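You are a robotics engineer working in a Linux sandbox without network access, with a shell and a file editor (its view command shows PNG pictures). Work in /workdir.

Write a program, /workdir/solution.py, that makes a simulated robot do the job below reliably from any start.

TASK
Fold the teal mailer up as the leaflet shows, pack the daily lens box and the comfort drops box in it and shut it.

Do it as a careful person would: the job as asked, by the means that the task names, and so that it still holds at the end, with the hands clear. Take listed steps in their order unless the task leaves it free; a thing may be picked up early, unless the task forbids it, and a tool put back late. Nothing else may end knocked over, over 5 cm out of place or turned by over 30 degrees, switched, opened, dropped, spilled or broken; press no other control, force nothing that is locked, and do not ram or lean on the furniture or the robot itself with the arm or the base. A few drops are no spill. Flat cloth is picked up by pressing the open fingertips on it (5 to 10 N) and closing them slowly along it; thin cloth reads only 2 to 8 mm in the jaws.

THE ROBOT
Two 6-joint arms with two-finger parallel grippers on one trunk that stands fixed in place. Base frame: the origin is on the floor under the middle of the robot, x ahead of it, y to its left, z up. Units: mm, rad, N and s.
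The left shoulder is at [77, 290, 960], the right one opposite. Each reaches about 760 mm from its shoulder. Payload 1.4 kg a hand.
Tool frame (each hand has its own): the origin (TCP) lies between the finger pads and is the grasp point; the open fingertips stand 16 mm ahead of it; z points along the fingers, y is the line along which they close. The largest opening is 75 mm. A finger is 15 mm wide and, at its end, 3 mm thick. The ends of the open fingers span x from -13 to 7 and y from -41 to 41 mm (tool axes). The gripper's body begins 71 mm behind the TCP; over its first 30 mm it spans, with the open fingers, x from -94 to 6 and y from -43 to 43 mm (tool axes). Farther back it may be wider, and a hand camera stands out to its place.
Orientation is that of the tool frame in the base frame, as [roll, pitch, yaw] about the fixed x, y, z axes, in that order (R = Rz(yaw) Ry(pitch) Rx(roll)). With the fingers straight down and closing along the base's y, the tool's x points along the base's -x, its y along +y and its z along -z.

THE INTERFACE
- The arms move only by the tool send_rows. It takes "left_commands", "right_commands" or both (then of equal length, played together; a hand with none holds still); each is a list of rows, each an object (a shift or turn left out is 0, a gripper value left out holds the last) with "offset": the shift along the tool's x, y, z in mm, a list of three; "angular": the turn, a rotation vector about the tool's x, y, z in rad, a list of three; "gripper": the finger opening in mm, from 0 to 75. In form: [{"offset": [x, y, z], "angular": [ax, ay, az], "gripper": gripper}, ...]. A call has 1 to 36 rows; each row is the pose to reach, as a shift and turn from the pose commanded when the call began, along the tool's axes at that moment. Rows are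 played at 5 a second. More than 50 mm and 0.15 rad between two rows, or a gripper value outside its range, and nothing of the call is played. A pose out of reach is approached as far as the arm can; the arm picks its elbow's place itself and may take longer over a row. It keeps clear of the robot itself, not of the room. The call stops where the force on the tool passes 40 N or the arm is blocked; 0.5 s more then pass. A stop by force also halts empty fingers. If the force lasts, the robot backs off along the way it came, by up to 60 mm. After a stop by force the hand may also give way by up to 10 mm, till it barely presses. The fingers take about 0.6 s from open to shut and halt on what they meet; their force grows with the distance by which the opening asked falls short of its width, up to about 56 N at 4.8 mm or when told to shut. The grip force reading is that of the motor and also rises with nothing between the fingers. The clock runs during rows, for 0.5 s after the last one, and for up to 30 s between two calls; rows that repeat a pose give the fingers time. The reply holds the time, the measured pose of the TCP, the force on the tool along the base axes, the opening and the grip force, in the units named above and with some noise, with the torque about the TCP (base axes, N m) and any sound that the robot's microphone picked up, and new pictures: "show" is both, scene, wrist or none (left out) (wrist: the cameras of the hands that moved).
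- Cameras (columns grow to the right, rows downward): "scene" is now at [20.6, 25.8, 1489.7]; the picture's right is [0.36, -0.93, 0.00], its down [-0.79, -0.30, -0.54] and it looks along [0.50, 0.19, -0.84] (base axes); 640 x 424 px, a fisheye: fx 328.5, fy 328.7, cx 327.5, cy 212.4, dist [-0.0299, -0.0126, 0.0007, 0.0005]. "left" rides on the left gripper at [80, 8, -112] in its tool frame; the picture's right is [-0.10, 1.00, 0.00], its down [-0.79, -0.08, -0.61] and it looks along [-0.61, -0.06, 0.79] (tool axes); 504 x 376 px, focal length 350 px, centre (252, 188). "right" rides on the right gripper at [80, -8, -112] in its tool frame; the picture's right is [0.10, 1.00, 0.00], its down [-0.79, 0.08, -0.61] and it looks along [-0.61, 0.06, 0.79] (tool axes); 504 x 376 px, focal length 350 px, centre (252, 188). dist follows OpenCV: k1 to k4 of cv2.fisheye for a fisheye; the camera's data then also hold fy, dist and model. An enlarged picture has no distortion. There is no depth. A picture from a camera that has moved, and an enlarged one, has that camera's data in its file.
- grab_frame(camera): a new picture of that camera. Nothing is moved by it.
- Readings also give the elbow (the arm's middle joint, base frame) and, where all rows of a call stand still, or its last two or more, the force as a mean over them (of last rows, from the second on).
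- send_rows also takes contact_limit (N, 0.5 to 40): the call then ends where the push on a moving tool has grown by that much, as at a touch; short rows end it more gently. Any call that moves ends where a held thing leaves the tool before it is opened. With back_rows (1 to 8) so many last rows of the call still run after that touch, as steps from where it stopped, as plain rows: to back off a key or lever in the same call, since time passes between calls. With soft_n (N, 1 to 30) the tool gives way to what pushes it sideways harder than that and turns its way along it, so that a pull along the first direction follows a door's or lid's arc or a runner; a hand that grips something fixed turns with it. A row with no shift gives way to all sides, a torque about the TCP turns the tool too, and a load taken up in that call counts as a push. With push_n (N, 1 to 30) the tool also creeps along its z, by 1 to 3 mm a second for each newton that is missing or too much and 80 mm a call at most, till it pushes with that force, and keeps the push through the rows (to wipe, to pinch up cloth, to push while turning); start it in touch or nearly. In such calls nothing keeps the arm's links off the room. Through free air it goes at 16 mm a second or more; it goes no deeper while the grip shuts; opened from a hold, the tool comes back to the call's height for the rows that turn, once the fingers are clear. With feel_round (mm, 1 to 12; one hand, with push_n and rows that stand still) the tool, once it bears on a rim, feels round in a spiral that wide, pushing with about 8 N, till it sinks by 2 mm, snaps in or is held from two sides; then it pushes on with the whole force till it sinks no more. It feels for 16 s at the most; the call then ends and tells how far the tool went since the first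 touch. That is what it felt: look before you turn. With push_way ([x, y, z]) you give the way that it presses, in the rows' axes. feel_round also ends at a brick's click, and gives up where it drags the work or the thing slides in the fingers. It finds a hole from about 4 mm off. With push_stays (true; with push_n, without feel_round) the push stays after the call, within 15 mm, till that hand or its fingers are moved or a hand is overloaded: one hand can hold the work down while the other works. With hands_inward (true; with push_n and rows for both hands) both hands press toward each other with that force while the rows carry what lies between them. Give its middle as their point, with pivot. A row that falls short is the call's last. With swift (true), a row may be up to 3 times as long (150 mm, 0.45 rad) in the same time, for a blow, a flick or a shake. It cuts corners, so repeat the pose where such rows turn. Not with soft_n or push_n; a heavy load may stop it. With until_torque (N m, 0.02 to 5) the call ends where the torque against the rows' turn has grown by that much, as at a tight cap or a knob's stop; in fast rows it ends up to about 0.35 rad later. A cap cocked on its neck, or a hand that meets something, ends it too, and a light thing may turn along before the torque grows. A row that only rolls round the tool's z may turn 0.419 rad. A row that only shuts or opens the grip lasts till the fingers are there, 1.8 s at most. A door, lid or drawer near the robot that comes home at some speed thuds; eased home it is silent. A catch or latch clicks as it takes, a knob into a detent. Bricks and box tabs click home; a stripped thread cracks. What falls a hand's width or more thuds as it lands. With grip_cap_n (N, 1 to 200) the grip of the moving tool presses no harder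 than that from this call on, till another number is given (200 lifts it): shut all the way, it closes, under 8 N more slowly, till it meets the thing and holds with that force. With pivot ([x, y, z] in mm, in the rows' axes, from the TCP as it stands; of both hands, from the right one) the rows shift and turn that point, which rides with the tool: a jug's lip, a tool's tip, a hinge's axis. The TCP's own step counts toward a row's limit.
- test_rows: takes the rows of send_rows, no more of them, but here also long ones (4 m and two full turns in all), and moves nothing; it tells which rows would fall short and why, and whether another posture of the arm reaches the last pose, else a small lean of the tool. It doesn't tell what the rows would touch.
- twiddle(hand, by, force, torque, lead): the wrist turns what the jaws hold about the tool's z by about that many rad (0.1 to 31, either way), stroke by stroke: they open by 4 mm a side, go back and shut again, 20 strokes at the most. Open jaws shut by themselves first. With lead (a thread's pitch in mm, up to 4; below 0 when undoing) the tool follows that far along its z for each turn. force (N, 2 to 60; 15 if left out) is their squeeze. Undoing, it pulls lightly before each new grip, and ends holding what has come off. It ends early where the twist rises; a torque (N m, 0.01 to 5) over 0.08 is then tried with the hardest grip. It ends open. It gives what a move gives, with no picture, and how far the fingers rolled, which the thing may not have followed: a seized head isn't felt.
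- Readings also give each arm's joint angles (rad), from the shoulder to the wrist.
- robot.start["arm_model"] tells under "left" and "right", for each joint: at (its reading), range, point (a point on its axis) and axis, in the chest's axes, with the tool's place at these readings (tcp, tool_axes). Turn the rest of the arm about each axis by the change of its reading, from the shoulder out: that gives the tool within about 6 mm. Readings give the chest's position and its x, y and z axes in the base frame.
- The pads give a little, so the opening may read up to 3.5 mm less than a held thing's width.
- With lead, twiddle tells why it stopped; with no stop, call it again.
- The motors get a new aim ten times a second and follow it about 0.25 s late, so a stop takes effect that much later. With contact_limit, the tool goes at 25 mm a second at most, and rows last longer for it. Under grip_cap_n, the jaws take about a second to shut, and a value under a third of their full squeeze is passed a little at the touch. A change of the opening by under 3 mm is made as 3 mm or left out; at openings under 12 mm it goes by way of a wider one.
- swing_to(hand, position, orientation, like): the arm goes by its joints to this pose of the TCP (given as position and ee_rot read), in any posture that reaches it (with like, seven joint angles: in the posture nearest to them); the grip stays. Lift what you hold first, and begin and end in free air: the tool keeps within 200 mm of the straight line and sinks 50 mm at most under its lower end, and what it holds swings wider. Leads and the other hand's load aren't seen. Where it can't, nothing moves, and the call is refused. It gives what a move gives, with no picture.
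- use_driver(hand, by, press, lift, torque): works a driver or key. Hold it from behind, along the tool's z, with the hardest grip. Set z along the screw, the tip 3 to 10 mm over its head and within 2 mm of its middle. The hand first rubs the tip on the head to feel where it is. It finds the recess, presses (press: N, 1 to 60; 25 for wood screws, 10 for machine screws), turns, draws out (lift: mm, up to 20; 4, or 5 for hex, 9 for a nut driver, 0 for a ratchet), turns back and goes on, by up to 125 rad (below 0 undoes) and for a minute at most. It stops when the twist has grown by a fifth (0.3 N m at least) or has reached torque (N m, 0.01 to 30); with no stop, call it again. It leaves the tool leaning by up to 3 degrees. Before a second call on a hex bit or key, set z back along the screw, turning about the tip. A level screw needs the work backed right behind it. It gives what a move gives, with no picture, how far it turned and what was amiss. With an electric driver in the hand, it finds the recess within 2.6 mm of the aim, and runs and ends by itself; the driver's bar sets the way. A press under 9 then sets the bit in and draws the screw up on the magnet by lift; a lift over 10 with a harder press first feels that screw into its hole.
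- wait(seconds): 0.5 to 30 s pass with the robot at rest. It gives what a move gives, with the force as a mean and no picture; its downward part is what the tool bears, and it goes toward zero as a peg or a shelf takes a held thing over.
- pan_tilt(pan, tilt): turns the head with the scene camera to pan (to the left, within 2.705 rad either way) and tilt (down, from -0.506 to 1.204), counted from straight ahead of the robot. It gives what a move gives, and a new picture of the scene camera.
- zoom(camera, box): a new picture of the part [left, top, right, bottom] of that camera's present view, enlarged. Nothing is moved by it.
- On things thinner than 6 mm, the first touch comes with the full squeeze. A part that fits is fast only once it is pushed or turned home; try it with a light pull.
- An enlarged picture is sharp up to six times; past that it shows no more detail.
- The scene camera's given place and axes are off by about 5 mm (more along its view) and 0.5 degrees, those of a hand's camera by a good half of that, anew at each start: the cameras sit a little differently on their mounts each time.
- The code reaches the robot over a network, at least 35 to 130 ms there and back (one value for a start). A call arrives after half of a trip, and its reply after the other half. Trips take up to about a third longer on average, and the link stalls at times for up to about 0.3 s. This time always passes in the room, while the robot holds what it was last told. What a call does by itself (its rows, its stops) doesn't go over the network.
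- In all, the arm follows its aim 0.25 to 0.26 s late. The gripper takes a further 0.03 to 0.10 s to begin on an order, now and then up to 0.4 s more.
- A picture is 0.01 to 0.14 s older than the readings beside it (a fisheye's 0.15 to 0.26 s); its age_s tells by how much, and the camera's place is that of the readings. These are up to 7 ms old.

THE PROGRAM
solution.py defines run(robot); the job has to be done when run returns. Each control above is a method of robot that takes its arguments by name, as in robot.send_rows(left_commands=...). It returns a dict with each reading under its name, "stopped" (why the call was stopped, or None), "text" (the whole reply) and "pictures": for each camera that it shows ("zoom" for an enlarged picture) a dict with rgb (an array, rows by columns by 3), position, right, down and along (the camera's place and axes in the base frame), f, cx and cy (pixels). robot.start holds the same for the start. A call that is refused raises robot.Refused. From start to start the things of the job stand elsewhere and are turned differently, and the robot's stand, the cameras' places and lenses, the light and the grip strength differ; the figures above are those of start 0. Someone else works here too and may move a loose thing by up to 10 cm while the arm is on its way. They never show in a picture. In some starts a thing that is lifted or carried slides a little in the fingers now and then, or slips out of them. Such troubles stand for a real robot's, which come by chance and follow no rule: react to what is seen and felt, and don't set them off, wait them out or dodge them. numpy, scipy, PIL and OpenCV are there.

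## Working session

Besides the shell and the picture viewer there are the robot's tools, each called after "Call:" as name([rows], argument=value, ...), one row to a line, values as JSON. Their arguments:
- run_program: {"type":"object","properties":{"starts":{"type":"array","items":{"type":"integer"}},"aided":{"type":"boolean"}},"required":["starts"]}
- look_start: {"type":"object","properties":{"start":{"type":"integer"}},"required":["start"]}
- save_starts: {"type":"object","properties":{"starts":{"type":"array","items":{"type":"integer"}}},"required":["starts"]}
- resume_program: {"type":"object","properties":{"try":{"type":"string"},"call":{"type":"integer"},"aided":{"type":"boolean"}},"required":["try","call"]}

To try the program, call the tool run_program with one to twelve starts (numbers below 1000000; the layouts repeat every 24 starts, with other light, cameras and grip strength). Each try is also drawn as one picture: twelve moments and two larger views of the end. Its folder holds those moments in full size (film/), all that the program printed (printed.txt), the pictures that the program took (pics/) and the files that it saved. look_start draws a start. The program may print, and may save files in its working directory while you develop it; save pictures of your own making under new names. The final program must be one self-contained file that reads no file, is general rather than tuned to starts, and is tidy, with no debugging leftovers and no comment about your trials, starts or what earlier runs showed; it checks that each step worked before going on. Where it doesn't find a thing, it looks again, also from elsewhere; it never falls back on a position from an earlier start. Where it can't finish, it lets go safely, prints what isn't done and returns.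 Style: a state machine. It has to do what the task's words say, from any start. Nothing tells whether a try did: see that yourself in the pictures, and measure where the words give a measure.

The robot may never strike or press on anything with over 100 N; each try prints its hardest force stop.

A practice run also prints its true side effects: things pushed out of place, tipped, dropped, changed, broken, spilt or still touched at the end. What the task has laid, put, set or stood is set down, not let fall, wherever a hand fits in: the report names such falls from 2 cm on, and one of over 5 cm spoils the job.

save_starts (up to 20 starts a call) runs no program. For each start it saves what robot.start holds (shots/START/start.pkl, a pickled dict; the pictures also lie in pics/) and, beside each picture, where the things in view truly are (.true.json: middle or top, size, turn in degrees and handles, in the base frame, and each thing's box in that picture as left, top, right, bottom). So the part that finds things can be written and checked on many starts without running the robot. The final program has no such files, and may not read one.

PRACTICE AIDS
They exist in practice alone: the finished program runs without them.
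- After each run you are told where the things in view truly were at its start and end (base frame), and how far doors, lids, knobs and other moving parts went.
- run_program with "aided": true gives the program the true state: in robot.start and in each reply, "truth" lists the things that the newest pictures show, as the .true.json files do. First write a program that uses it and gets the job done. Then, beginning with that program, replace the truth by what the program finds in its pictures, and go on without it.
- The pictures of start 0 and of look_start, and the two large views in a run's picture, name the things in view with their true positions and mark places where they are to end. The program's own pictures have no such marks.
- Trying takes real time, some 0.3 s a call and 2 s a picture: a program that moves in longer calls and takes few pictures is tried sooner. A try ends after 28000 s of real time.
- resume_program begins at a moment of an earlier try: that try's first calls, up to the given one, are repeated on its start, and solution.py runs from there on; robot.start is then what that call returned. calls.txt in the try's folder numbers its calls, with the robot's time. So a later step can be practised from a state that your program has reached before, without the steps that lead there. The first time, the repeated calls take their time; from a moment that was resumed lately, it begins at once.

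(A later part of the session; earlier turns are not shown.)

```bash
cd /workdir && sed -n 236,392p src/60_job.py
```

```text
        return Way(self.placed(way.pose, side), way.grip, self.way(way.push * [1, side, 1]))

    def way(self, *direction):
        return self.mailer.pose.R @ np.ravel(direction)

    def roomier_side(self, poses):
        """The side whose hand is freer, of its joints' limits and of the clutter, in the poses that a function gives for it."""
        def freedom(hand, pose):
            eased = hand.relieved(pose)
            if hand.margin(eased) < JOINT_ROOM / 2:
                return -100
            room = room_round(hand.balls(eased, 75), self.clutter)
            return min(room, 35) + 30 * min(hand.margin(eased), 0.3) - 60 * pose.gap(eased)[1]
        return max(self.hands, key=lambda side: min(freedom(self.hands[side], pose) for pose in poses(side)))

    def travel(self, hand, pose, grip=None):
        """Takes a hand to a pose, round all that is known to be on the table."""
        products = [(pose.shifted(Z * product.size[2] / 2), np.divide(product.size, 2)) for product, pose in self.lying.items()]
        self.rig.travel(hand, pose, self.clutter + products + (self.mailer.blocks() if self.mailer else []), grip)

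    def park(self, *hands):
        for hand in hands or self.hands.values():
            if hand.aim.pose.gap(PARKED.mirrored(hand.side))[0] > 10:
                self.travel(hand, PARKED.mirrored(hand.side))
                self.rig.anchor(hand)

    def hover(self, hand, pose, grip, height=22):
        """Brings a hand straight over a pose."""
        self.travel(hand, pose.shifted(Z * height), grip)

    def press(self, poses, newtons):
        """Sets hovering hands {hand: pose} down and presses."""
        self.rig.go({hand: [Way(pose.shifted(Z * 5))] for hand, pose in poses.items()}, pace=12)
        self.rig.settle(*poses, tolerance=1.5)
        self.rig.go({hand: [Way(pose), Way(pose, push=-Z * newtons / 2), Way(pose, push=-Z * newtons)]
                     for hand, pose in poses.items()}, pace=4, hold=1)

    def lift(self, *hands, by=Z * 22):
        self.rig.go({hand: [Way(hand.aim.pose), Way(hand.aim.pose.shifted(by))] for hand in hands}, pace=15)

    def hold_down(self, hand, pose, grip, newtons):
        self.hover(hand, pose, grip)
        self.confirm()
        self.press({hand: pose}, newtons)

    def pinch(self, hand):
        self.rig.settle(hand)
        self.rig.set_grip(hand, 0)
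        self.note('pinched')
        self.check_pinch(hand)

    def check_pinch(self, hand):
        if hand.width < 0.8:
            raise Trouble('there is no card between the fingers')

    def back_off(self):
        """Puts down what is carried, lets go, and draws both hands straight back from wherever they are."""
        rig = self.rig
        for hand in self.hands.values():
            hand.aim = Way(hand.pose())
        if self.carried:
            (hand, way_back), self.carried = self.carried, None
            rig.follow({hand: [Way(pose.shifted(Z * 45 * (pose.p[2] > TABLE + 60))) for pose in way_back]}, pace=15)
        for hand in sorted(self.hands.values(), key=Hand.gripping):
            pose = hand.pose()
            if pose.gap(PARKED.mirrored(hand.side))[0] < 30:
                continue
            rig.follow({hand: [Way(pose)]})
            if hand.gripping():
                rig.set_grip(hand, min(hand.width + 16, 75))
            for by in (20 * Z - 70 * pose.R[:, 2], 45 * Z - 35 * pose.R[:, 2], 70 * Z):
                if all(rig.can_reach(hand, pose.shifted(by * share)) for share in (0.35, 0.7, 1)):
                    with suppress(Trouble):
                        rig.follow({hand: [Way(pose.shifted(by))]}, pace=12)
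                        break

    # ------------------------------------------------------------ placing the blank

    def near(self, goal, along, across, skew):
        """Whether the mailer is within so many mm and degrees of a pose."""
        off = goal.inverted().then(self.mailer.pose)
        return (np.abs([*off.p[:2], yaw_of(off)]) < (along, across, skew)).all()

    def drag(self, goal, *tolerances):
        """Slides the blank to a pose with a fingertip on each side wall, as upright as the arms' reach allows."""
        if self.near(goal, *tolerances):
            return
        aim, beyond = self.mailer.pose, np.zeros(3)
        choices = [touching(np.array([u, 120, CARD]), leaning(0, tilt, 180), -Z)
                   for u, tilt in ((0, 0), (-10, 15), (-25, 25), (-35, 40))]
        spots = {hand: max((choice.mirrored(side) for choice in choices),
                           key=lambda spot: min(0.3, *(hand.margin(pose.then(spot)) for pose in (aim, goal))))
                 for side, hand in self.hands.items()}
        pulls = {hand: capped(goal.at(spot.at(TIP)) - aim.at(spot.at(TIP)), 2.6) - Z * 8 for hand, spot in spots.items()}
        for hand, spot in spots.items():
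            self.hover(hand, aim.then(spot), 0)
        self.confirm()
        self.press({hand: aim.then(spot) for hand, spot in spots.items()}, 8)
        for _ in range(7):
            last, aim = aim, goal.then(flat(*beyond))
            self.mailer = Mailer(goal, self.mailer.angles)
            self.rig.go({hand: [Way(last.toward(aim, share).then(spot), push=pulls[hand]) for share in (0.25, 0.5, 0.75, 1)]
                         for hand, spot in spots.items()}, pace=8, hold=1)
            self.look()
            if self.near(goal, *np.multiply(tolerances, 0.6)):
                break
            short = self.mailer.pose.inverted().then(goal)
            beyond = np.clip(beyond + [*short.p[:2], yaw_of(short)], (-35, -35, -12), (35, 35, 12))
        self.lift(*spots)
        self.look()
        if not self.near(goal, *tolerances):
            raise Trouble('the blank would not slide into place')

    def bring_to_bench(self):
        """Slides the mailer to where both hands reach all round it, by its front wall if that is up."""
        if self.mailer.angles['front'] < 60:
            self.drag(self.bench, *BENCH_TOLERANCES)
            return
        hand = self.hands[1 if self.mailer.pose.p[1] > 0 else -1]
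        self.pinch_front(hand)
        self.mailer = Mailer(self.bench, self.mailer.angles)
        self.bear_down(hand)
        self.let_go_front(hand)

    # ------------------------------------------------------------ back wall

    def under_lid(self, side, angle):
        """The hand of that side with its lower finger under the lid, which lies in line with the back wall."""
        along, inward = back_way(angle)
        axes, grip = pointing([0.18, -1, -0.3], -inward), np.interp(angle, [45, 105], [75, 30])
        return self.on_side(Way(placing([54, 54, CARD / 2] + 120 * along - inward * CARD / 2, axes, (7, grip / 2, 16)), grip), side)

    def raise_back_wall(self):
        """Tips the blank over the table's edge to get a finger under the lid, then swings lid and back wall up."""
        self.drag(self.edge.shifted(self.edge.R[:, 0] * (FRONT_RIM - OVERHANG)), 5, 18, 3)
        side = self.roomier_side(lambda side: [self.under_lid(side, 7).pose.shifted(self.way(-18, 100 * side, 6))])
        rig, worker, helper = self.rig, self.hands[side], self.hands[-side]
        tipper = self.placed(touching(np.array([-109, 25, CARD]), leaning(-140, 27, 105), -Z), -side)
        under = self.under_lid(side, 7).pose
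        outside = under.shifted(self.way(-18, 100 * side, 6))
        self.park(worker)
        self.hover(helper, tipper, 0)
        self.hover(worker, outside, 75, 30)
        self.confirm()
        rig.move(helper, tipper.shifted(Z * 4), pace=10)
        rig.settle(helper)
        rig.move(helper, tipper.shifted(-Z * 4), push=-Z * 3, pace=2, hold=1)
        self.note('tipped')
        rig.go({worker: [Way(outside), Way(under)]}, pace=20)
        self.lift(helper, by=Z * 28)
        self.look(TIPPED)
        hold = self.placed(touching(np.array([-15, 30, CARD]), leaning(-32, 37, 105), -Z), -side)
        self.hover(helper, hold, 0)
        self.press({helper: hold}, 15)
        self.expect({'back': 48})
        rig.go({worker: [self.under_lid(side, angle) for angle in steps(7, 105, 5)]}, hold=3)
        self.note('rolled')
```

```bash
cd /workdir && cat src/00_head.py src/45_things.py src/50_eyes.py src/70_machine.py
```

```text
"""Folds the teal mailer, packs the lens box and the drops box in it and shuts it.

Units are mm, N and s; the angles of creases and of leaning tools are in degrees.
The mailer's own frame has its origin on the table under the middle of its base,
u toward the lid, v to the left and z up.
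"""
from collections import Counter, namedtuple
from contextlib import suppress
from functools import partial
from itertools import product as every

import cv2
import numpy as np
from scipy.optimize import least_squares
from scipy.spatial.transform import Rotation

X, Y, Z = np.eye(3)
MIRROR = np.diag([1.0, -1.0, 1.0])
TABLE = 740.0


class Trouble(Exception):
    """A step could not be carried out as planned."""


# ---------------------------------------------------------------- geometry

def unit(v):
    return np.asarray(v, float) / np.linalg.norm(v)


def cross(a, b):
    return np.array([a[1] * b[2] - a[2] * b[1], a[2] * b[0] - a[0] * b[2], a[0] * b[1] - a[1] * b[0]])


def sind(degrees):
    return np.sin(np.radians(degrees))


def cosd(degrees):
    return np.cos(np.radians(degrees))


def rotation(vector):
    return cv2.Rodrigues(np.asarray(vector, float))[0]


def rotation_vector(matrix):
    return Rotation.from_matrix(matrix).as_rotvec()


def turn(axis, degrees):
    return rotation(np.asarray(axis, float) * np.radians(degrees))


def pointing(fingers, closing):
    """Tool axes with the fingers along one direction, closing as nearly as can be along another."""
    z = unit(fingers)
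    y = unit(closing - z * (z @ closing))
    return np.column_stack([cross(y, z), y, z])


def leaning(toward, tilt, camera):
    """Tool axes for fingers that point down, tilted toward one bearing, with the camera at another."""
    return turn([sind(toward), -cosd(toward), 0], tilt) @ turn(Z, camera) @ np.diag([1.0, -1.0, -1.0])


def steps(start, end, step):
    return np.linspace(start, end, int(np.ceil(abs(end - start) / step)) + 1)


def pairs(items):
    return zip(items, items[1:])


def between(start, end, step):
    """Tuples of numbers from start to end, none of which changes by more than a step at a time."""
    return np.linspace(start, end, int(np.abs(np.subtract(end, start)).max() / step) + 2)


class Pose(namedtuple('Pose', 'p R')):
    """A place and its axes."""

    def at(self, *point):
        return self.p + self.R @ np.ravel(point)

    def map(self, points):
        return self.p + points @ self.R.T

    def local(self, points):
        return (points - self.p) @ self.R

    def then(self, other):
        return Pose(self.at(other.p), self.R @ other.R)

    def inverted(self):
        return Pose(-self.p @ self.R, self.R.T)

    def shifted(self, by):
        return Pose(self.p + by, self.R)

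    def toward(self, other, share):
        swing = rotation_vector(self.R.T @ other.R)
        return Pose(self.p + share * (other.p - self.p), self.R @ rotation(share * swing))

    def gap(self, other):
        """Distance in mm and angle in rad to another pose."""
        return np.linalg.norm(other.p - self.p), np.linalg.norm(rotation_vector(self.R.T @ other.R))

    def mirrored(self, side):
        return self if side > 0 else Pose(MIRROR @ self.p, MIRROR @ self.R @ MIRROR)


ORIGIN = Pose(np.zeros(3), np.eye(3))


def flat(x, y, yaw, z=0.0):
    return Pose(np.array([x, y, z]), turn(Z, yaw))


def on_table(x, y, yaw):
    return flat(x, y, yaw, TABLE)


def yaw_of(pose):
    return np.degrees(np.arctan2(pose.R[1, 0], pose.R[0, 0]))


def levelled(pose):
    return on_table(*pose.p[:2], yaw_of(pose))




Product = namedtuple('Product', 'name size colour')
LENS = Product('daily lens box', (108, 52, 20), lambda red, green, blue: np.minimum(blue, 2 * red) - green)
DROPS = Product('comfort drops box', (90, 45, 19), lambda red, green, blue: green - np.maximum(red, blue))
PRODUCTS = (LENS, DROPS)


def print_probes(size):
    """Points on a product's coloured print, each with its share of the area as a vector square to the face."""
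    length, width, height = size
    points, areas = [], []
    for low, high, normal in (((-0.5, 0.14, 1), (0.5, 0.5, 1), Z), ((-0.5, -0.5, 1), (0.5, -0.46, 1), Z),
                              ((-0.5, -0.5, 0.64), (0.5, -0.5, 1), -Y), ((-0.5, 0.5, 0), (0.5, 0.5, 1), Y),
                              ((-0.5, -0.5, 0), (-0.5, 0.5, 1), -X), ((0.5, -0.5, 0), (0.5, 0.5, 1), X)):
        span = np.subtract(high, low) * size
        counts = np.maximum(np.round(span / 2), 1).astype(int)
        points.append(np.multiply(low, size) + (np.indices(counts).reshape(3, -1).T + 0.5) * span / counts)
        areas.append(np.tile(normal * span[span > 0].prod() / counts.prod(), (counts.prod(), 1)))
    return np.vstack(points), np.vstack(areas)


def find_product(product, picture, level=TABLE, expected=None):
    """The pose of a product that lies flat at some height, with its x along its length. None if it does not show."""
    vivid = product.colour(*cv2.split(picture.rgb)) / (picture.rgb.max(2) + 0.3)
    lettering = 2 * max(1, round(1.25 * picture.f / max(picture.pose.p[2] - level - product.size[2], 90))) + 1
    evidence = cv2.morphologyEx(np.clip((vivid - 0.08) / 0.08, -1, 1), cv2.MORPH_CLOSE, np.ones((lettering, lettering)))
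    evidence = np.where(picture.glare, np.maximum(evidence, 0), evidence) * picture.clear
    points, areas = print_probes(product.size)

    def shown(x):
        pose = flat(*x, level)
        return picture.project(pose.map(points)), np.maximum(areas @ unit(pose.local(picture.pose.p)), 0)

    def cover(x):
        pixels, weights = shown(x)
        return weights @ sample(evidence, pixels)[:, 0]

    def centred(spot, yaw):
        pixels, weights = shown([*spot[:2], yaw])
        return np.array([*(2 * spot - picture.on_level(weights @ pixels / weights.sum(), spot[2]))[:2], yaw])

    _, _, stats, middles = cv2.connectedComponentsWithStats(np.uint8(evidence > 0))
    blobs, marks = (picture.on_level(pixels, level + product.size[2]) for pixels in (
        middles[1:][np.argsort(-stats[1:, cv2.CC_STAT_AREA])[:3]], np.argwhere(evidence > 0)[:, ::-1]))
    spots = [*blobs, *(marks[near].mean(0) for blob in blobs if (near := np.linalg.norm(marks - blob, axis=1) < 85).any())]
    guesses = sorted((centred(spot, yaw) for spot in spots for yaw in range(0, 360, 10)), key=cover)[-6:]
    guesses += [] if expected is None else [np.array([*expected.p[:2], yaw_of(expected)])]
    best = max((climb(cover, guess, (8, 4, 2, 1, 0.5)) for guess in guesses), key=cover, default=None)
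    return flat(*best, level) if best is not None and cover(best) > 0.25 * shown(best)[1].sum() else None


def climb(score, x, strides):
    """The nearest peak of a function, found in ever smaller strides."""
    for stride in strides:
        for _ in range(12):
            best = max([x, *(x + stride * np.eye(len(x))), *(x - stride * np.eye(len(x)))], key=score)
            if best is x:
                break
            x = best
    return x


def find_edge(picture):
    """The table's front edge, where its dark side gives way to its top, with x pointing inward. None if it does not show."""
    across, along = np.arange(205, 360, 0.5), np.arange(-260, 261, 8.0)
    grid = np.stack(np.broadcast_arrays(across[:, None], along, 0), axis=-1)
    light, choices = np.log(picture.rgb.mean(2) + 0.02), []
    for yaw in steps(-8, 8, 0.25):
        profiles = sample(light, picture.project(on_table(0, 0, yaw).map(grid)))
        rises = np.percentile(profiles[6:] - profiles[:-6], 35, axis=1)
        choices.append((rises.max(), across[np.argmax(rises) + 3], yaw))
    rise, distance, yaw = max(choices)
    return on_table(distance * cosd(yaw), distance * sind(yaw), yaw) if rise > 0.1 else None


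def find_clutter(picture):
    """Blocks over everything round the work that is of a warm colour and so is neither table, mailer nor product."""
    cells = np.array(list(every(range(330, 700, 30), range(-660, 661, 30), [TABLE])))
    red, _, blue = sample(cv2.blur(picture.rgb, (9, 9)), picture.project(cells))[:, 0].T
    return [(ORIGIN.shifted(cell + Z * 32), [25, 25, 32]) for cell in cells[red - blue > 0.25 * red + 0.03]]
HEAD_TILT = 1.15
VIEW_RAY = np.array([-0.42, -0.04, 0.91])       # what the left hand's camera sees above the fingers, in tool axes
VIEWS_AN_ARM = 10

# One look at the flat blank from a hand: the joints' readings, and the camera's pose in the blank's frame.
Bearing = namedtuple('Bearing', 'hand joints blank camera')


class Eyes:
    """Takes pictures and places them in the frame in which the hands work."""

    def __init__(self, rig):
        self.rig, self.robot = rig, rig.robot
        self.scene = self.robot.start['pictures']['scene']
        self.fix = ORIGIN       # takes the scene camera from its given pose to its true one

    def turn_head(self, pan):
        """Looks down at the table, so many degrees to the left."""
        reply = self.rig.take(self.robot.pan_tilt(pan=float(np.radians(pan)), tilt=HEAD_TILT))
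        self.scene, self.fix = reply['pictures']['scene'], ORIGIN

    def picture(self, data, pose, masked=True):
        picture = Picture(data, pose)
        for hand in self.rig.hands.values() if masked else ():
            picture.blank_out(*hand.balls(hand.pose(), max(hand.width, 0)))
        return picture

    def from_head(self, points, margin):
        """An enlarged picture of some points and of so many mm round them."""
        scene, local = self.scene, self.fix.then(given_pose(self.scene)).local(np.reshape(points, (-1, 3)))
        sideways = np.linalg.norm(local[:, :2], axis=1, keepdims=True) + 1e-9
        pixels = [scene['cx'], scene['cy']] + scene['f'] * local[:, :2] / sideways * np.arctan2(sideways, local[:, 2:])
        middle = (pixels.min(0) + pixels.max(0)) / 2
        half = max(np.ptp(pixels, axis=0).max() / 2 + margin * scene['f'] / 750, 54)
        box = np.clip([middle - half, middle + half], 0, scene['rgb'].shape[1::-1])
        data = self.robot.zoom(camera='scene', box=box.ravel().tolist())['pictures']['zoom']
        return self.picture(data, self.fix.then(given_pose(data)))

    def overview(self):
        return self.from_head([(240, -480, TABLE), (240, 480, TABLE), (720, 0, TABLE)], 10)

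    def from_hand(self, hand, masked=False):
        data = self.robot.grab_frame(camera=hand.name)['pictures'][hand.name]
        return self.picture(data, hand.pose().then(hand.mount), masked)

    def level(self, seen):
        """Corrects the scene camera so that a pose seen on the table comes to lie on it."""
        self.fix = levelled(seen).then(seen.inverted()).then(self.fix)

    def bearing(self, hand, blank):
        """Finds the flat blank in the picture of a hand that stands still. None if it does not show well."""
        picture, leeway = self.from_hand(hand, masked=True), (25, 25, 20, 4, 4, 4)
        seen = locate(Mailer(blank), picture, 72, (-6, -3, 0, 3, 6))
        seen = refine(seen, picture, [], leeway, (24, 16, 10, 6), sharp=True)[0]
        seen, share = refine(seen, picture, [], leeway, (4, 3, 3), sharp=True)
        if share > 0.8 and len(Sight(seen, picture).borders()[0]) > 90:
            return Bearing(hand, hand.joints(hand.reading), blank, seen.pose.inverted().then(picture.pose))
        return None

    def calibrate(self, bearings):
        """Finds the joints' offsets, the cameras' mounts and the scene camera's shift that explain the bearings."""
        if min(sum(bearing.hand is hand for bearing in bearings) for hand in self.rig.hands.values()) < 6:
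            raise Trouble('the hands\' cameras saw too little of the blank')
        first, centre = {hand: 12 * i for i, hand in enumerate(self.rig.hands.values())}, bearings[0].blank
        spread = np.array([*([0.03] * 6 + [3] * 3 + [0.006] * 3) * 2, 8, 8, 0.6])

        def unpack(x, hand):
            x = x[first[hand]:]
            return x[:6], Pose(x[6:9], rotation(x[9:12])).then(hand.mount)

        def shift(x):
            return centre.then(flat(*x[24:])).then(centre.inverted())

        def misfits(x):
            rows = []
            for hand, q, blank, camera in bearings:
                offsets, mount = unpack(x, hand)
                borne, seen = forward(hand.side, q + offsets + sag(q)), shift(x).then(blank).then(camera).then(mount.inverted())
                rows.append([*borne.at(TIP) - seen.at(TIP), *200 * rotation_vector(borne.R @ seen.R.T)])
            return np.array(rows)

        x = spread * least_squares(lambda z: np.append(misfits(z * spread), 0.7 * z), np.zeros(27), loss='soft_l1').x
        if np.median(np.linalg.norm(misfits(x)[:, :3], axis=1)) > 3:
            raise Trouble('the views of the blank do not agree')
        for hand in first:
            hand.offsets, hand.mount = unpack(x, hand)
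        self.fix = shift(x).then(self.fix)


def viewing(point, axes, distance):
    """The pose of the left hand with these axes whose camera sees a point from so far."""
    return placing(point, axes, np.array([80, 8, -112]) + distance * VIEW_RAY)


def calibration_views(hand, blank):
    """Poses from which a hand sees the flat blank well, with its joints set as differently as can be."""
    side, views = hand.side, []
    for toward, tilt, camera, distance in every((-90, -45, 0, 90, 180), (0, 20, 35, 50), range(60, 241, 30), (280, 380)):
        pose = viewing(np.zeros(3), leaning(toward, tilt, camera), distance)
        steep, pose = (pose.R @ VIEW_RAY)[2] < -0.55, pose.mirrored(side).shifted(blank.at(50, 0, 0))
        if steep and hand.margin(pose) > 0.15:
            centres, radii = hand.balls(pose, 0)
            low, high = (centres - radii[:, None]).min(0), (centres + radii[:, None]).max(0)
            if low[2] > TABLE + 90 and low[0] > 130 and high[0] < blank.p[0] + 230 and max(-low[1] * side, -high[1] * side) < 330 \
                    and room_round((centres, radii), TRUNK) > 60:
                views.append(hand.joints(pose))
    views, chosen = np.array(views), [0]
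    while len(chosen) < min(VIEWS_AN_ARM, len(views)):
        chosen.append(np.argmax(np.linalg.norm(views[:, None] - views[chosen], axis=2).min(1)))
    return [forward(side, q) for q in sorted(views[chosen], key=lambda q: q[5])]




# ---------------------------------------------------------------- the state machine

TRIES_A_STEP, MISHAPS_IN_A_ROW = 4, 6

# A step that lasts is not gone back to once it has been seen to be done.
Step = namedtuple('Step', 'name done work lasts', defaults=(True,))


def steps_of(job):
    """The steps in their order, each with whether the latest look shows it to be done."""
    yield Step('survey the table', job.bench is not None, job.survey)
    angles, sides = job.mailer.angles, {1: 'left', -1: 'right'}
    for product in PRODUCTS if len(job.latched) < 2 else ():
        yield Step(f'lay the {product.name} aside', not job.in_the_way(product, job.lying[product]),
                   partial(job.move_aside, product), False)
    yield Step('raise the back wall', angles['back'] > 30, job.raise_back_wall)
    yield Step('bring the mailer within reach', job.near(job.bench, *BENCH_TOLERANCES) or angles['lid'] > 20,
               job.bring_to_bench, False)
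    yield Step('raise the front wall', angles['front'] > 30, job.raise_front_wall)
    yield Step('fold the front wall up', angles['front'] > 76, job.crease_front_wall)
    yield Step('fold the back wall up', angles['back'] > 72, job.crease_back_wall)
    for side, name in sides.items():
        yield Step(f'fold the {name} ears in', min(angles['front ear', side], angles['back ear', side]) > EAR_FOLDED,
                   partial(job.crease_ears, side))
    for side, name in sides.items():
        yield Step(f'roll the {name} side wall in', side in job.latched, partial(job.roll_side_wall, side))
    yield Step('bend the lid back', angles['lid'] < -6, job.open_lid)
    for product in PRODUCTS:
        yield Step(f'pack the {product.name}', product in job.packed, partial(job.pack, product))
    for side, name in sides.items():
        yield Step(f'bend the {name} wing in', angles['wing', side] > 74, partial(job.crease_wing, side))
    yield Step('open the lid again', angles['lid'] < 20 or job.tucked(), job.reopen_lid, False)
    yield Step('bend the tuck', job.tuck_set and angles['tuck'] > 42, job.crease_tuck, False)
    yield Step('shut the lid', job.lid_home and angles['lid'] > 78 and job.tucked(), job.shut_lid)


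class Machine:
    """Looks, chooses the first step that is not done, carries it out, and looks again. Each state returns the next."""

    def __init__(self, job):
        self.job, self.step, self.passed, self.tries, self.mishaps = job, None, set(), Counter(), 0

    def choose(self):
        """Finds the first step that is not done."""
        for self.step in steps_of(self.job):
            if not self.step.done and self.step.name not in self.passed:
                self.tries[self.step.name] += 1
                return self.work if self.tries[self.step.name] <= TRIES_A_STEP else self.give_up
            if self.step.lasts:
                self.passed.add(self.step.name)
        print('Done: the mailer is folded, packed and shut.')
        return None

    def work(self):
        """Carries the chosen step out."""
        print('Step:', self.step.name)
        self.step.work()
        self.mishaps = 0
        return self.inspect

    def inspect(self):
        """Sees what has come of it."""
        self.job.take_stock()
        return self.choose

    def recover(self):
        """Frees the hands after a mishap."""
        self.job.back_off()
        if self.job.bench is None:
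            return self.choose
        with suppress(Trouble):     # the hands may still hide too much
            self.job.look()
        return self.inspect

    def give_up(self):
        """Lets go, takes the hands away and tells what is left."""
        with suppress(Exception):
            self.job.back_off()
            self.job.park()
        print('Not done:', self.step.name, 'and what comes after it.')

    def run(self):
        state = self.choose
        while state:
            try:
                state = state()
            except Exception as trouble:    # whatever goes wrong, the hands have to let go
                print('Trouble:', trouble)
                self.mishaps += 1
                state = self.recover if self.mishaps < MISHAPS_IN_A_ROW else self.give_up


def run(robot):
    Machine(Job(robot)).run()
```

```bash
cd /workdir && cat src/30_rig.py src/10_arm.py
```

```text
# ---------------------------------------------------------------- moving the hands

ROW_SHIFT, ROW_TURN, ROWS_A_CALL = 45.0, 0.14, 36
PARKED = placing(np.array([270.0, 460.0, 935.0]), leaning(0, 0, 200))
TRUNK = [(ORIGIN.shifted([40, 0, 830]), [121, 405, 30]), *((ORIGIN.shifted([60, y, 890]), [55, 65, 30]) for y in (300, -300))]

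HARDEST_HOLD = 32.0     # a hand that holds the work down eases off above this reading, well short of a stop by force
NO_PUSH = np.zeros(3)

# A place on a hand's way: the tool's true pose, the opening, and the force that the fingertips are to exert there.
Way = namedtuple('Way', 'pose grip push', defaults=(None, NO_PUSH))


class Hand:
    """One arm: what it reads, what it was told, and how far both are from where it truly is."""

    def __init__(self, name, side):
        self.name, self.side = name, side
        self.offsets = np.zeros(6)      # true joint angles less the readings, without the sag
        self.mount = None               # the pose of the hand's camera in the tool's frame
        self.trim = np.zeros(6)         # what has to be added to the joints' aims where the hand is now
        self.slack = np.zeros(6)        # the way, -1 to 1, in which each joint's friction was last taken up
        self.reading = self.command = self.aim = self.grip = self.width = self.force = None

    def read(self, reply):
        self.reading = Pose(np.array(reply[self.name + '_position'], float),
                            Rotation.from_euler('xyz', reply[self.name + '_ee_rot']).as_matrix())
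        self.width = reply[self.name + '_width']
        self.force = np.array(reply[self.name + '_contact_force'], float)

    def joints(self, pose):
        return inverse(self.side, pose)

    def margin(self, pose):
        """How far the joints and their readings are from their limits in a pose."""
        q = self.joints(pose) - [0 * self.offsets, self.offsets]
        return np.minimum(q - JOINT_LOW, JOINT_HIGH - q).min()

    def relieved(self, pose):
        """The pose, swung about the fingertips by as little as keeps the joints well off their limits."""
        if self.margin(pose) >= JOINT_ROOM:
            return pose
        swung = {angle: placing(pose.at(TIP), turn(Z, angle) @ pose.R) for angle in range(-20, 21)}
        return swung[max(swung, key=lambda angle: min(self.margin(swung[angle]), JOINT_ROOM) - 0.005 * abs(angle))]

    def reaching(self, pose):
        """The relieved pose, which has to be within reach."""
        pose = self.relieved(pose)
        if self.margin(pose) < 0:
            raise Trouble(f'a pose is out of the {self.name} arm\'s reach')
        return pose

    def balls(self, pose, grip):
        return arm_balls(self.side, self.joints(pose), grip)

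    def torques(self, q, push):
        """What the joints bear while the fingertips exert a force."""
        return joint_torques(q, [(6, right_arm(q)[1].at(TIP), push * [1, -self.side, 1])])

    def pose(self):
        """Where the tool truly is."""
        q = self.joints(self.reading)
        flex = 0 if self.aim is None else GEAR_SAG * self.torques(q, self.aim.push)
        return forward(self.side, q + self.offsets + sag(q) + flex)

    def gripping(self):
        return self.width > self.grip + 1

    def lag(self):
        """From where the fingertips are to where they should be."""
        return self.aim.pose.at(TIP) - self.pose().at(TIP)

    def compliance(self):
        """The fingertips' give in mm per N."""
        q = self.joints(self.aim.pose)
        levers = np.array([self.torques(q, way) for way in (X, Y, Z)])
        return 1000 * levers * (1 / STIFFNESS - GEAR_SAG) @ levers.T

    def wanted(self, way):
        """The joint aims that would hold the tool at this place on its way, but for friction."""
        q = self.joints(way.pose)
        return q - self.offsets - sag(q) + self.torques(q, way.push) * (1 / STIFFNESS - GEAR_SAG)

    def order(self, way):
        """The pose to command so that the tool truly comes to this place on its way."""
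        wanted = self.wanted(way)
        self.slack = np.clip(self.slack + (wanted - self.wanted(self.aim)) / FRICTION_LAG, -1, 1)
        self.aim = way
        return forward(self.side, wanted + self.trim + self.slack * FRICTION_LAG)

    def forget(self):
        """Take the hand's aim to be where it is, as after a stop."""
        self.aim = None
        self.command, self.aim, self.trim, self.slack = self.reading, Way(self.pose()), np.zeros(6), np.zeros(6)


def given_pose(data):
    """The pose of a camera as its data tell it."""
    axes = Rotation.from_matrix(np.column_stack([data['right'], data['down'], data['along']])).as_matrix()
    return Pose(np.array(data['position'], float), axes)


def rows_between(a, b, pace):
    distance, angle = a.gap(b)
    return max(1, int(np.ceil(max(distance / pace, angle / ROW_TURN))))


class Rig:
    """Moves the hands in true coordinates."""

    def __init__(self, robot):
        self.robot = robot
        self.left, self.right = Hand('left', 1), Hand('right', -1)
        self.hands = {1: self.left, -1: self.right}
        self.clicks = 0     # how many tabs have been heard to click home
        self.take(robot.start)
        for hand in self.hands.values():
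            hand.forget()
            hand.grip = min(hand.width, 75)
            hand.mount = hand.reading.inverted().then(given_pose(robot.start['pictures'][hand.name]))

    def take(self, reply):
        self.reply = reply
        self.clicks += sum(line.count('click') for line in reply['text'].splitlines() if line.startswith('heard'))
        for hand in self.hands.values():
            hand.read(reply)
        return reply

    def play(self, rows, **options):
        """Sends rows {hand: [(commanded pose, opening), ...]}. Returns False if they were stopped."""
        for first in range(0, len(next(iter(rows.values()))), ROWS_A_CALL):
            call = {}
            for hand, poses in rows.items():
                call[hand.name + '_commands'] = [
                    {'offset': hand.command.local(pose.p).tolist(), 'gripper': float(grip),
                     'angular': rotation_vector(hand.command.R.T @ pose.R).tolist()}
                    for pose, grip in poses[first:first + ROWS_A_CALL]]
            verdict = self.robot.test_rows(**call)['text']
            if 'fall short' in verdict:
                for hand in rows:
                    hand.aim = Way(hand.pose())
                raise Trouble('a move would fall short: ' + verdict[:300])
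            reply = self.take(self.robot.send_rows(**call, **options))
            for hand, poses in rows.items():
                hand.command, hand.grip = poses[first:first + ROWS_A_CALL][-1]
            if reply['stopped']:
                for hand in self.hands.values():
                    hand.forget()
                return False
        return True

    def follow(self, paths, pace=ROW_SHIFT, hold=0, **options):
        """Takes hands along {hand: [Way, ...]} in step, at most pace mm a row, then holds for some rows."""
        paths = {hand: [way._replace(pose=hand.reaching(way.pose)) for way in path] for hand, path in paths.items()}
        rows = {hand: [(hand.command, hand.grip)] for hand in paths}
        for i in range(max(map(len, paths.values()))):
            ways = {hand: path[min(i, len(path) - 1)] for hand, path in paths.items()}
            starts = {hand: hand.aim for hand in paths}
            count = max(rows_between(starts[hand].pose, way.pose, pace) for hand, way in ways.items())
            for share in np.arange(1, count + 1) / count:
                orders = {hand: hand.order(blend(starts[hand], way, share)) for hand, way in ways.items()}
                parts = max(rows_between(rows[hand][-1][0], order, ROW_SHIFT + 4) for hand, order in orders.items())
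                for hand, order in orders.items():
                    last, grip = rows[hand][-1]
                    grip = grip if ways[hand].grip is None else ways[hand].grip
                    rows[hand] += [(last.toward(order, (k + 1) / parts), grip) for k in range(parts)]
        return self.play({hand: poses[1:] + poses[-1:] * hold for hand, poses in rows.items()}, **options)

    def go(self, paths, **options):
        """As follow, but carries on where card only slid between the fingers or a hand that holds the work down was jolted."""
        resting = {hand: hand.aim for hand in self.hands.values() if hand not in paths}
        renewed = {hand: aim._replace(push=aim.push + Z * (hand.force[2] - HARDEST_HOLD + 3))
                   for hand, aim in resting.items() if hand.force[2] > HARDEST_HOLD}
        for _ in range(6):
            if self.follow({**{hand: [aim] for hand, aim in renewed.items()}, **paths}, **options):
                return
            stopped = self.reply['stopped']
            jolted = [hand for hand, aim in resting.items() if aim.push[2] < -8 and f'({hand.name} hand): the force' in stopped]
            if not jolted and 'left the tool' not in stopped:
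                break
            resting = renewed = {hand: aim._replace(push=aim.push * (0.7 if hand in jolted else 1))
                                 for hand, aim in {**resting, **renewed}.items()}
            paths = {hand: remainder(path, hand.aim.pose) for hand, path in paths.items()}
        raise Trouble('a move was stopped: ' + self.reply['stopped'])

    def move(self, hand, pose, grip=None, push=NO_PUSH, **options):
        self.go({hand: [Way(pose, grip, push)]}, **options)

    def strive(self, hand, path, limit, stride=2, helper=None):
        """Takes a hand along a path against a load, pushing the harder the more it lags, up to a limit in N.

        The other hand does the same along the helper path, if there is one.
        """
        paths = {hand: path} if helper is None else {hand: path, self.hands[-hand.side]: helper}
        extras = {hand: np.zeros(3) for hand in paths}
        for first in range(0, len(path) + 2 * stride, stride):
            if first >= len(path) and all(np.linalg.norm(hand.lag()) < 1.5 for hand in paths):
                break
            legs = {hand: ways[min(first, len(path) - 1):first + stride] for hand, ways in paths.items()}
            self.go({hand: [way._replace(push=capped(way.push + extras[hand], limit)) for way in ways]
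                     for hand, ways in legs.items()})
            extras = {hand: hand.aim.push - ways[-1].push + 0.7 * np.linalg.solve(hand.compliance() + 0.8 * np.eye(3), hand.lag())
                      for hand, ways in legs.items()}

    def ease(self, hand, path, **options):
        """Takes a hand along a path while its push fades away."""
        shares = np.clip(np.linspace(1, -0.4, len(path)), 0, 1)
        self.go({hand: [way._replace(push=hand.aim.push * share) for way, share in zip(path, shares)]}, **options)

    def set_grip(self, hand, grip, newtons=200):
        self.go({hand: [hand.aim._replace(grip=grip)]}, hold=2, grip_cap_n=newtons)

    def settle(self, *hands, tolerance=0.8):
        """Takes out what the soft joints leave between the aim of free hands and their readings."""
        for _ in range(3):
            off = [hand for hand in hands if np.linalg.norm(hand.lag()) > tolerance]
            if not off:
                return
            for hand in off:
                error = hand.joints(hand.aim.pose) - hand.joints(hand.pose())
                slack = np.clip(hand.slack + 2 * error / FRICTION_LAG * (error * hand.slack < 0), -1, 1)
                hand.trim, hand.slack = np.clip(hand.trim + 0.8 * error, -0.03, 0.03), slack
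            self.go({hand: [hand.aim] for hand in off}, hold=1)

    def anchor(self, hand):
        """Commands the present aim of a free hand outright, so that the rows that follow start from a known pose."""
        hand.trim = np.zeros(6)
        order = hand.order(hand.aim)
        self.take(self.robot.swing_to(
            hand=hand.name, position=order.p.tolist(), orientation=Rotation.from_matrix(order.R).as_euler('xyz').tolist(),
            like=np.insert(hand.joints(order), 2, 0.0).tolist()))
        hand.command = order

    def wait(self, seconds):
        self.take(self.robot.wait(seconds=seconds))

    def can_reach(self, hand, pose):
        pose = hand.relieved(pose)
        return hand.margin(pose) > JOINT_ROOM / 2 and room_round(hand.balls(pose, hand.grip), TRUNK) > 10

    def clearance(self, hand, blocks, grip):
        """A function that gives the room round the arm at given joint angles."""
        other = self.hands[-hand.side]
        other_centres, other_radii = other.balls(other.aim.pose, other.grip)
        blocks = stacked(blocks + TRUNK)

        def room(q):
            centres, radii = arm_balls(hand.side, q, grip)
            apart = np.linalg.norm(centres[:, None] - other_centres, axis=2) - other_radii
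            return (np.minimum.reduce([distances(blocks, centres), apart.min(1), centres[:, 2] - TABLE]) - radii).min()
        return room

    def travel(self, hand, pose, blocks, grip=None):
        """Takes a hand to a pose by its joints, on a way that keeps clear of the blocks and the other arm."""
        grip = hand.grip if grip is None else grip
        route = plan_route(hand, hand.joints(hand.aim.pose), hand.joints(hand.reaching(pose)), self.clearance(hand, blocks, grip))
        if abs(grip - hand.grip) > 1 and grip < hand.grip:
            self.set_grip(hand, grip)
        hand.trim = np.zeros(6)
        self.go({hand: [Way(forward(hand.side, q), grip) for q in route]})


def stacked(blocks):
    """The middles, axes and half sizes of blocks, as arrays."""
    return [np.array(column) for column in zip(*((*pose, half) for pose, half in blocks))]


def distances(blocks, points):
    """How far each point is from the nearest of some stacked blocks."""
    middles, axes, halves = blocks
    return np.linalg.norm(np.maximum(np.abs((points - middles[:, None]) @ axes) - halves[:, None], 0), axis=2).min(0)


def room_round(balls, blocks):
    centres, radii = balls
    return (distances(stacked(blocks), centres) - radii).min()


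def capped(vector, limit):
    return vector * limit / max(np.linalg.norm(vector), limit)


def remainder(path, pose):
    """What is left of a path from its nearest place to a pose."""
    return path[np.argmin([np.dot(pose.gap(way.pose), [1, 100]) for way in path]):]


def blend(a, b, share):
    return Way(a.pose.toward(b.pose, share), b.grip, a.push + share * (b.push - a.push))


def joint_steps(side, a, b, shift, angle):
    """Joint angles from a (left out) to b, so close that the tool moves by no more than shift and angle between them."""
    poses = [forward(side, a + (b - a) * share) for share in np.linspace(0, 1, 5)]
    strides = np.max([p.gap(q) for p, q in pairs(poses)], axis=0) / [shift, angle]
    count = max(1, int(np.ceil(4 * strides.max())))
    return [a + (b - a) * (k + 1) / count for k in range(count)]


def plan_route(hand, start, goal, room, margin=22.0):
    """Joint angles from start to goal, straight or by way of one or two postures, that leave room round the arm."""
    side = hand.side
    ends = [(forward(side, q), min(room(q), margin) - 2) for q in (start, goal)]

    def free(a, b):
        postures = joint_steps(side, a, b, 12, 0.07)
        for q in postures[len(postures) // 2::-4] + postures[::-1]:
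            pose = forward(side, q)
            needed = min(near + 0.15 * np.dot(pose.gap(end), [1, 100]) for end, near in ends)
            if room(q) < min(margin, needed):
                return False
        return True

    def vias():
        yield []
        random = np.random.default_rng(0)
        for spread in np.repeat(np.linspace(0.3, 1.6, 14), 30):
            posts = []
            for share in ([random.uniform(0.1, 0.9)] if random.random() < 0.5 else [0.1, 0.9]):
                pose = forward(side, start + share * (goal - start))
                shift = (random.normal(size=3) * 60 + [0, 40 * side, 70]) * spread
                posts.append(Pose(pose.p + shift, rotation(random.normal(size=3) * 0.2 * spread) @ pose.R))
            if all(hand.margin(post) > JOINT_ROOM and room(hand.joints(post)) > margin for post in posts):
                yield [hand.joints(post) for post in posts]

    for posts in vias():
        legs = list(pairs([start, *posts, goal]))
        if all(free(a, b) for a, b in legs):
            return [q for a, b in legs for q in joint_steps(side, a, b, ROW_SHIFT - 6, ROW_TURN - 0.025)]
    raise Trouble('no free way for the arm')


# ---------------------------------------------------------------- arms

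JOINT_LOW = np.array([-2.583, -1.535, 0.3, -1.535, 0.035, -2.059])
JOINT_HIGH = np.array([3.019, 2.059, 3.054, 1.535, 3.106, 2.059])
JOINT_ROOM = 0.11       # rad that the joints are to keep from their limits
ARM_BASE = np.array([60.0, -300.0, 960.0])
UPPER_ARM, FOREARM, FOREARM_BEND, WRIST_LINK = 264.0, 252.24, 0.2402, 74.0
WRIST_IN_TOOL = np.array([-44.0, 0.0, -166.3])
STIFFNESS = np.array([300.0, 300.0, 300.0, 14.0, 10.0, 10.0])       # N m per rad
FRICTION_LAG = np.array([1.0, 4.5, 2.5, 10.0, 11.0, 10.0]) / 1000   # rad
GEAR_SAG = np.array([0.0, -0.6, -2.0, -8.0, -5.0, 0.0]) / 1000      # rad per N m of weight borne
LINK_WEIGHTS = np.array([6.9, 11.8, 9.5, 3.9, 5.9])
TIP = np.array([1.5, 0.0, 16.0])

# Capsules round the hand (link 0), wrist (1) and forearm (2): link, two ends, radius.
CAPSULES = np.array([
    (0, -5, 0, 5, -70, 0, -58, 8), (0, -5, 28, -85, -80, 28, -85, 17), (0, -5, -28, -85, -80, -28, -85, 17),
    (0, -44, 0, -100, -44, 0, -160, 34), (0, -20, -4, -122, 85, -8, -120, 8), (0, 86, -8, -120, 88, -8, -120, 17),
    (1, 0, 0, 0, -55, 0, 0, 41), (1, -30, 0, -20, 0, 0, -74, 39), (1, 0, -15, -74, 0, 15, -74, 41),
    (2, 0, 0, 0, 0, 0, -200, 43)], float)
FINGER_BALLS = np.array([(1.5, 1, 13, 5), (-2, 2, 2, 8), (-5, 3, -12, 11), (-3, 5, -30, 11), (-24, 5, -30, 12),
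                         (-3, 8, -52, 12), (-28, 8, -52, 13), (-55, 8, -52, 13)], float)


def right_arm(q):
    """Shoulder, elbow, both wrist joints, tool pose and the joints' axes of the right arm."""
    out = np.array([np.cos(q[0]), np.sin(q[0]), 0.0])
    across = cross(Z, out)
    upper, fore, link = (out * np.sin(a) + Z * np.cos(a) for a in (q[1], q[1] + q[2] - FOREARM_BEND, q[1:4].sum()))
    points = ARM_BASE + np.cumsum([20 * out, UPPER_ARM * upper, FOREARM * fore, WRIST_LINK * link], axis=0)
    normal = cross(across, link)
    z = np.cos(q[4]) * across + np.sin(q[4]) * link
    x = np.cos(q[5]) * normal + np.sin(q[5]) * cross(z, normal)
    axes = np.column_stack([x, cross(z, x), z])
    return points, Pose(points[3] - axes @ WRIST_IN_TOOL, axes), np.array([Z, across, across, across, normal, z])


def forward(side, q):
    return right_arm(q)[1].mirrored(-side)


def inverse(side, pose):
    """Joint angles for a tool pose. They lie beyond their limits where it is out of reach."""
    pose = pose.mirrored(-side)
    wrist = pose.at(WRIST_IN_TOOL) - ARM_BASE
    bearing = np.arctan2(wrist[1], wrist[0])
    out = np.array([np.cos(bearing), np.sin(bearing), 0.0])
    across, z = cross(Z, out), pose.R[:, 2]
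    link = unit(z - (z @ across) * across)
    normal = cross(across, link)
    joint = wrist - WRIST_LINK * link - 20 * out
    fold = np.clip((joint @ joint - UPPER_ARM ** 2 - FOREARM ** 2) / (2 * UPPER_ARM * FOREARM), -1, 1)
    shoulder = np.arctan2(joint @ out, joint[2]) - np.arctan2(FOREARM * np.sqrt(1 - fold ** 2), UPPER_ARM + FOREARM * fold)
    elbow = np.arccos(fold) + FOREARM_BEND
    pitch = (np.arctan2(link @ out, link[2]) - shoulder - elbow + np.pi) % (2 * np.pi) - np.pi
    return np.array([bearing, shoulder, elbow, pitch, np.arccos(np.clip(z @ across, -1, 1)),
                     np.arctan2(-pose.R[:, 1] @ normal, pose.R[:, 0] @ normal)])


def joint_torques(q, forces):
    """Torques in N m that right-arm forces [(last joint, point, force), ...] put on the joints."""
    points, _, axes = right_arm(q)
    origins = np.array([ARM_BASE, *points, points[3]])
    torques = np.zeros(6)
    for last, point, force in forces:
        torques[:last] += (np.cross(point - origins, force) * axes).sum(1)[:last] / 1000
    return torques


def sag(q):
    """How far the links hang beyond what the motors read."""
    points, tool, _ = right_arm(q)
    places = [*points, tool.at(-40, 0, -90)]
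    return -GEAR_SAG * joint_torques(q, [(min(i + 1, 5), p, -Z * w) for i, (p, w) in enumerate(zip(places, LINK_WEIGHTS))])


def arm_balls(side, q, grip):
    """Centres and radii of balls that cover fingers, hand, wrist and forearm."""
    points, tool, axes = right_arm(q)
    links = [tool]
    for a, b in ((points[2], points[3]), (points[1], points[2])):
        links.append(Pose(b, pointing(b - a, axes[1])))
    share = np.linspace(0, 1, 6)[:, None]
    centres = [links[int(c[0])].map(c[1:4] * (1 - share) + c[4:7] * share) for c in CAPSULES]
    for finger in (1, -1):
        centres.append(tool.map((FINGER_BALLS[:, :3] + Y * grip / 2) * [1, finger, 1]))
    radii = np.concatenate([np.repeat(CAPSULES[:, 7], 6), FINGER_BALLS[:, 3], FINGER_BALLS[:, 3]])
    return np.vstack(centres) * [1, -side, 1], radii


def tip_corner(axes, way, grip=0.0):
    """The corner of the fingertips that lies farthest along a direction, in tool axes."""
    corners = np.array([(x, y * (grip / 2 + 2.5), 16.0) for x in (-4, 7) for y in (1, -1)])
    return corners[np.argmax(corners @ axes.T @ way)]


def placing(point, axes, tool_point=TIP):
    """The tool pose with these axes that has one of its points at the given place."""
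    return Pose(point - axes @ np.asarray(tool_point, float), axes)


def touching(point, axes, way, grip=0.0):
    """The tool pose whose foremost fingertip corner along a direction is at the given place."""
    return placing(point, axes, tip_corner(axes, way, grip))
```

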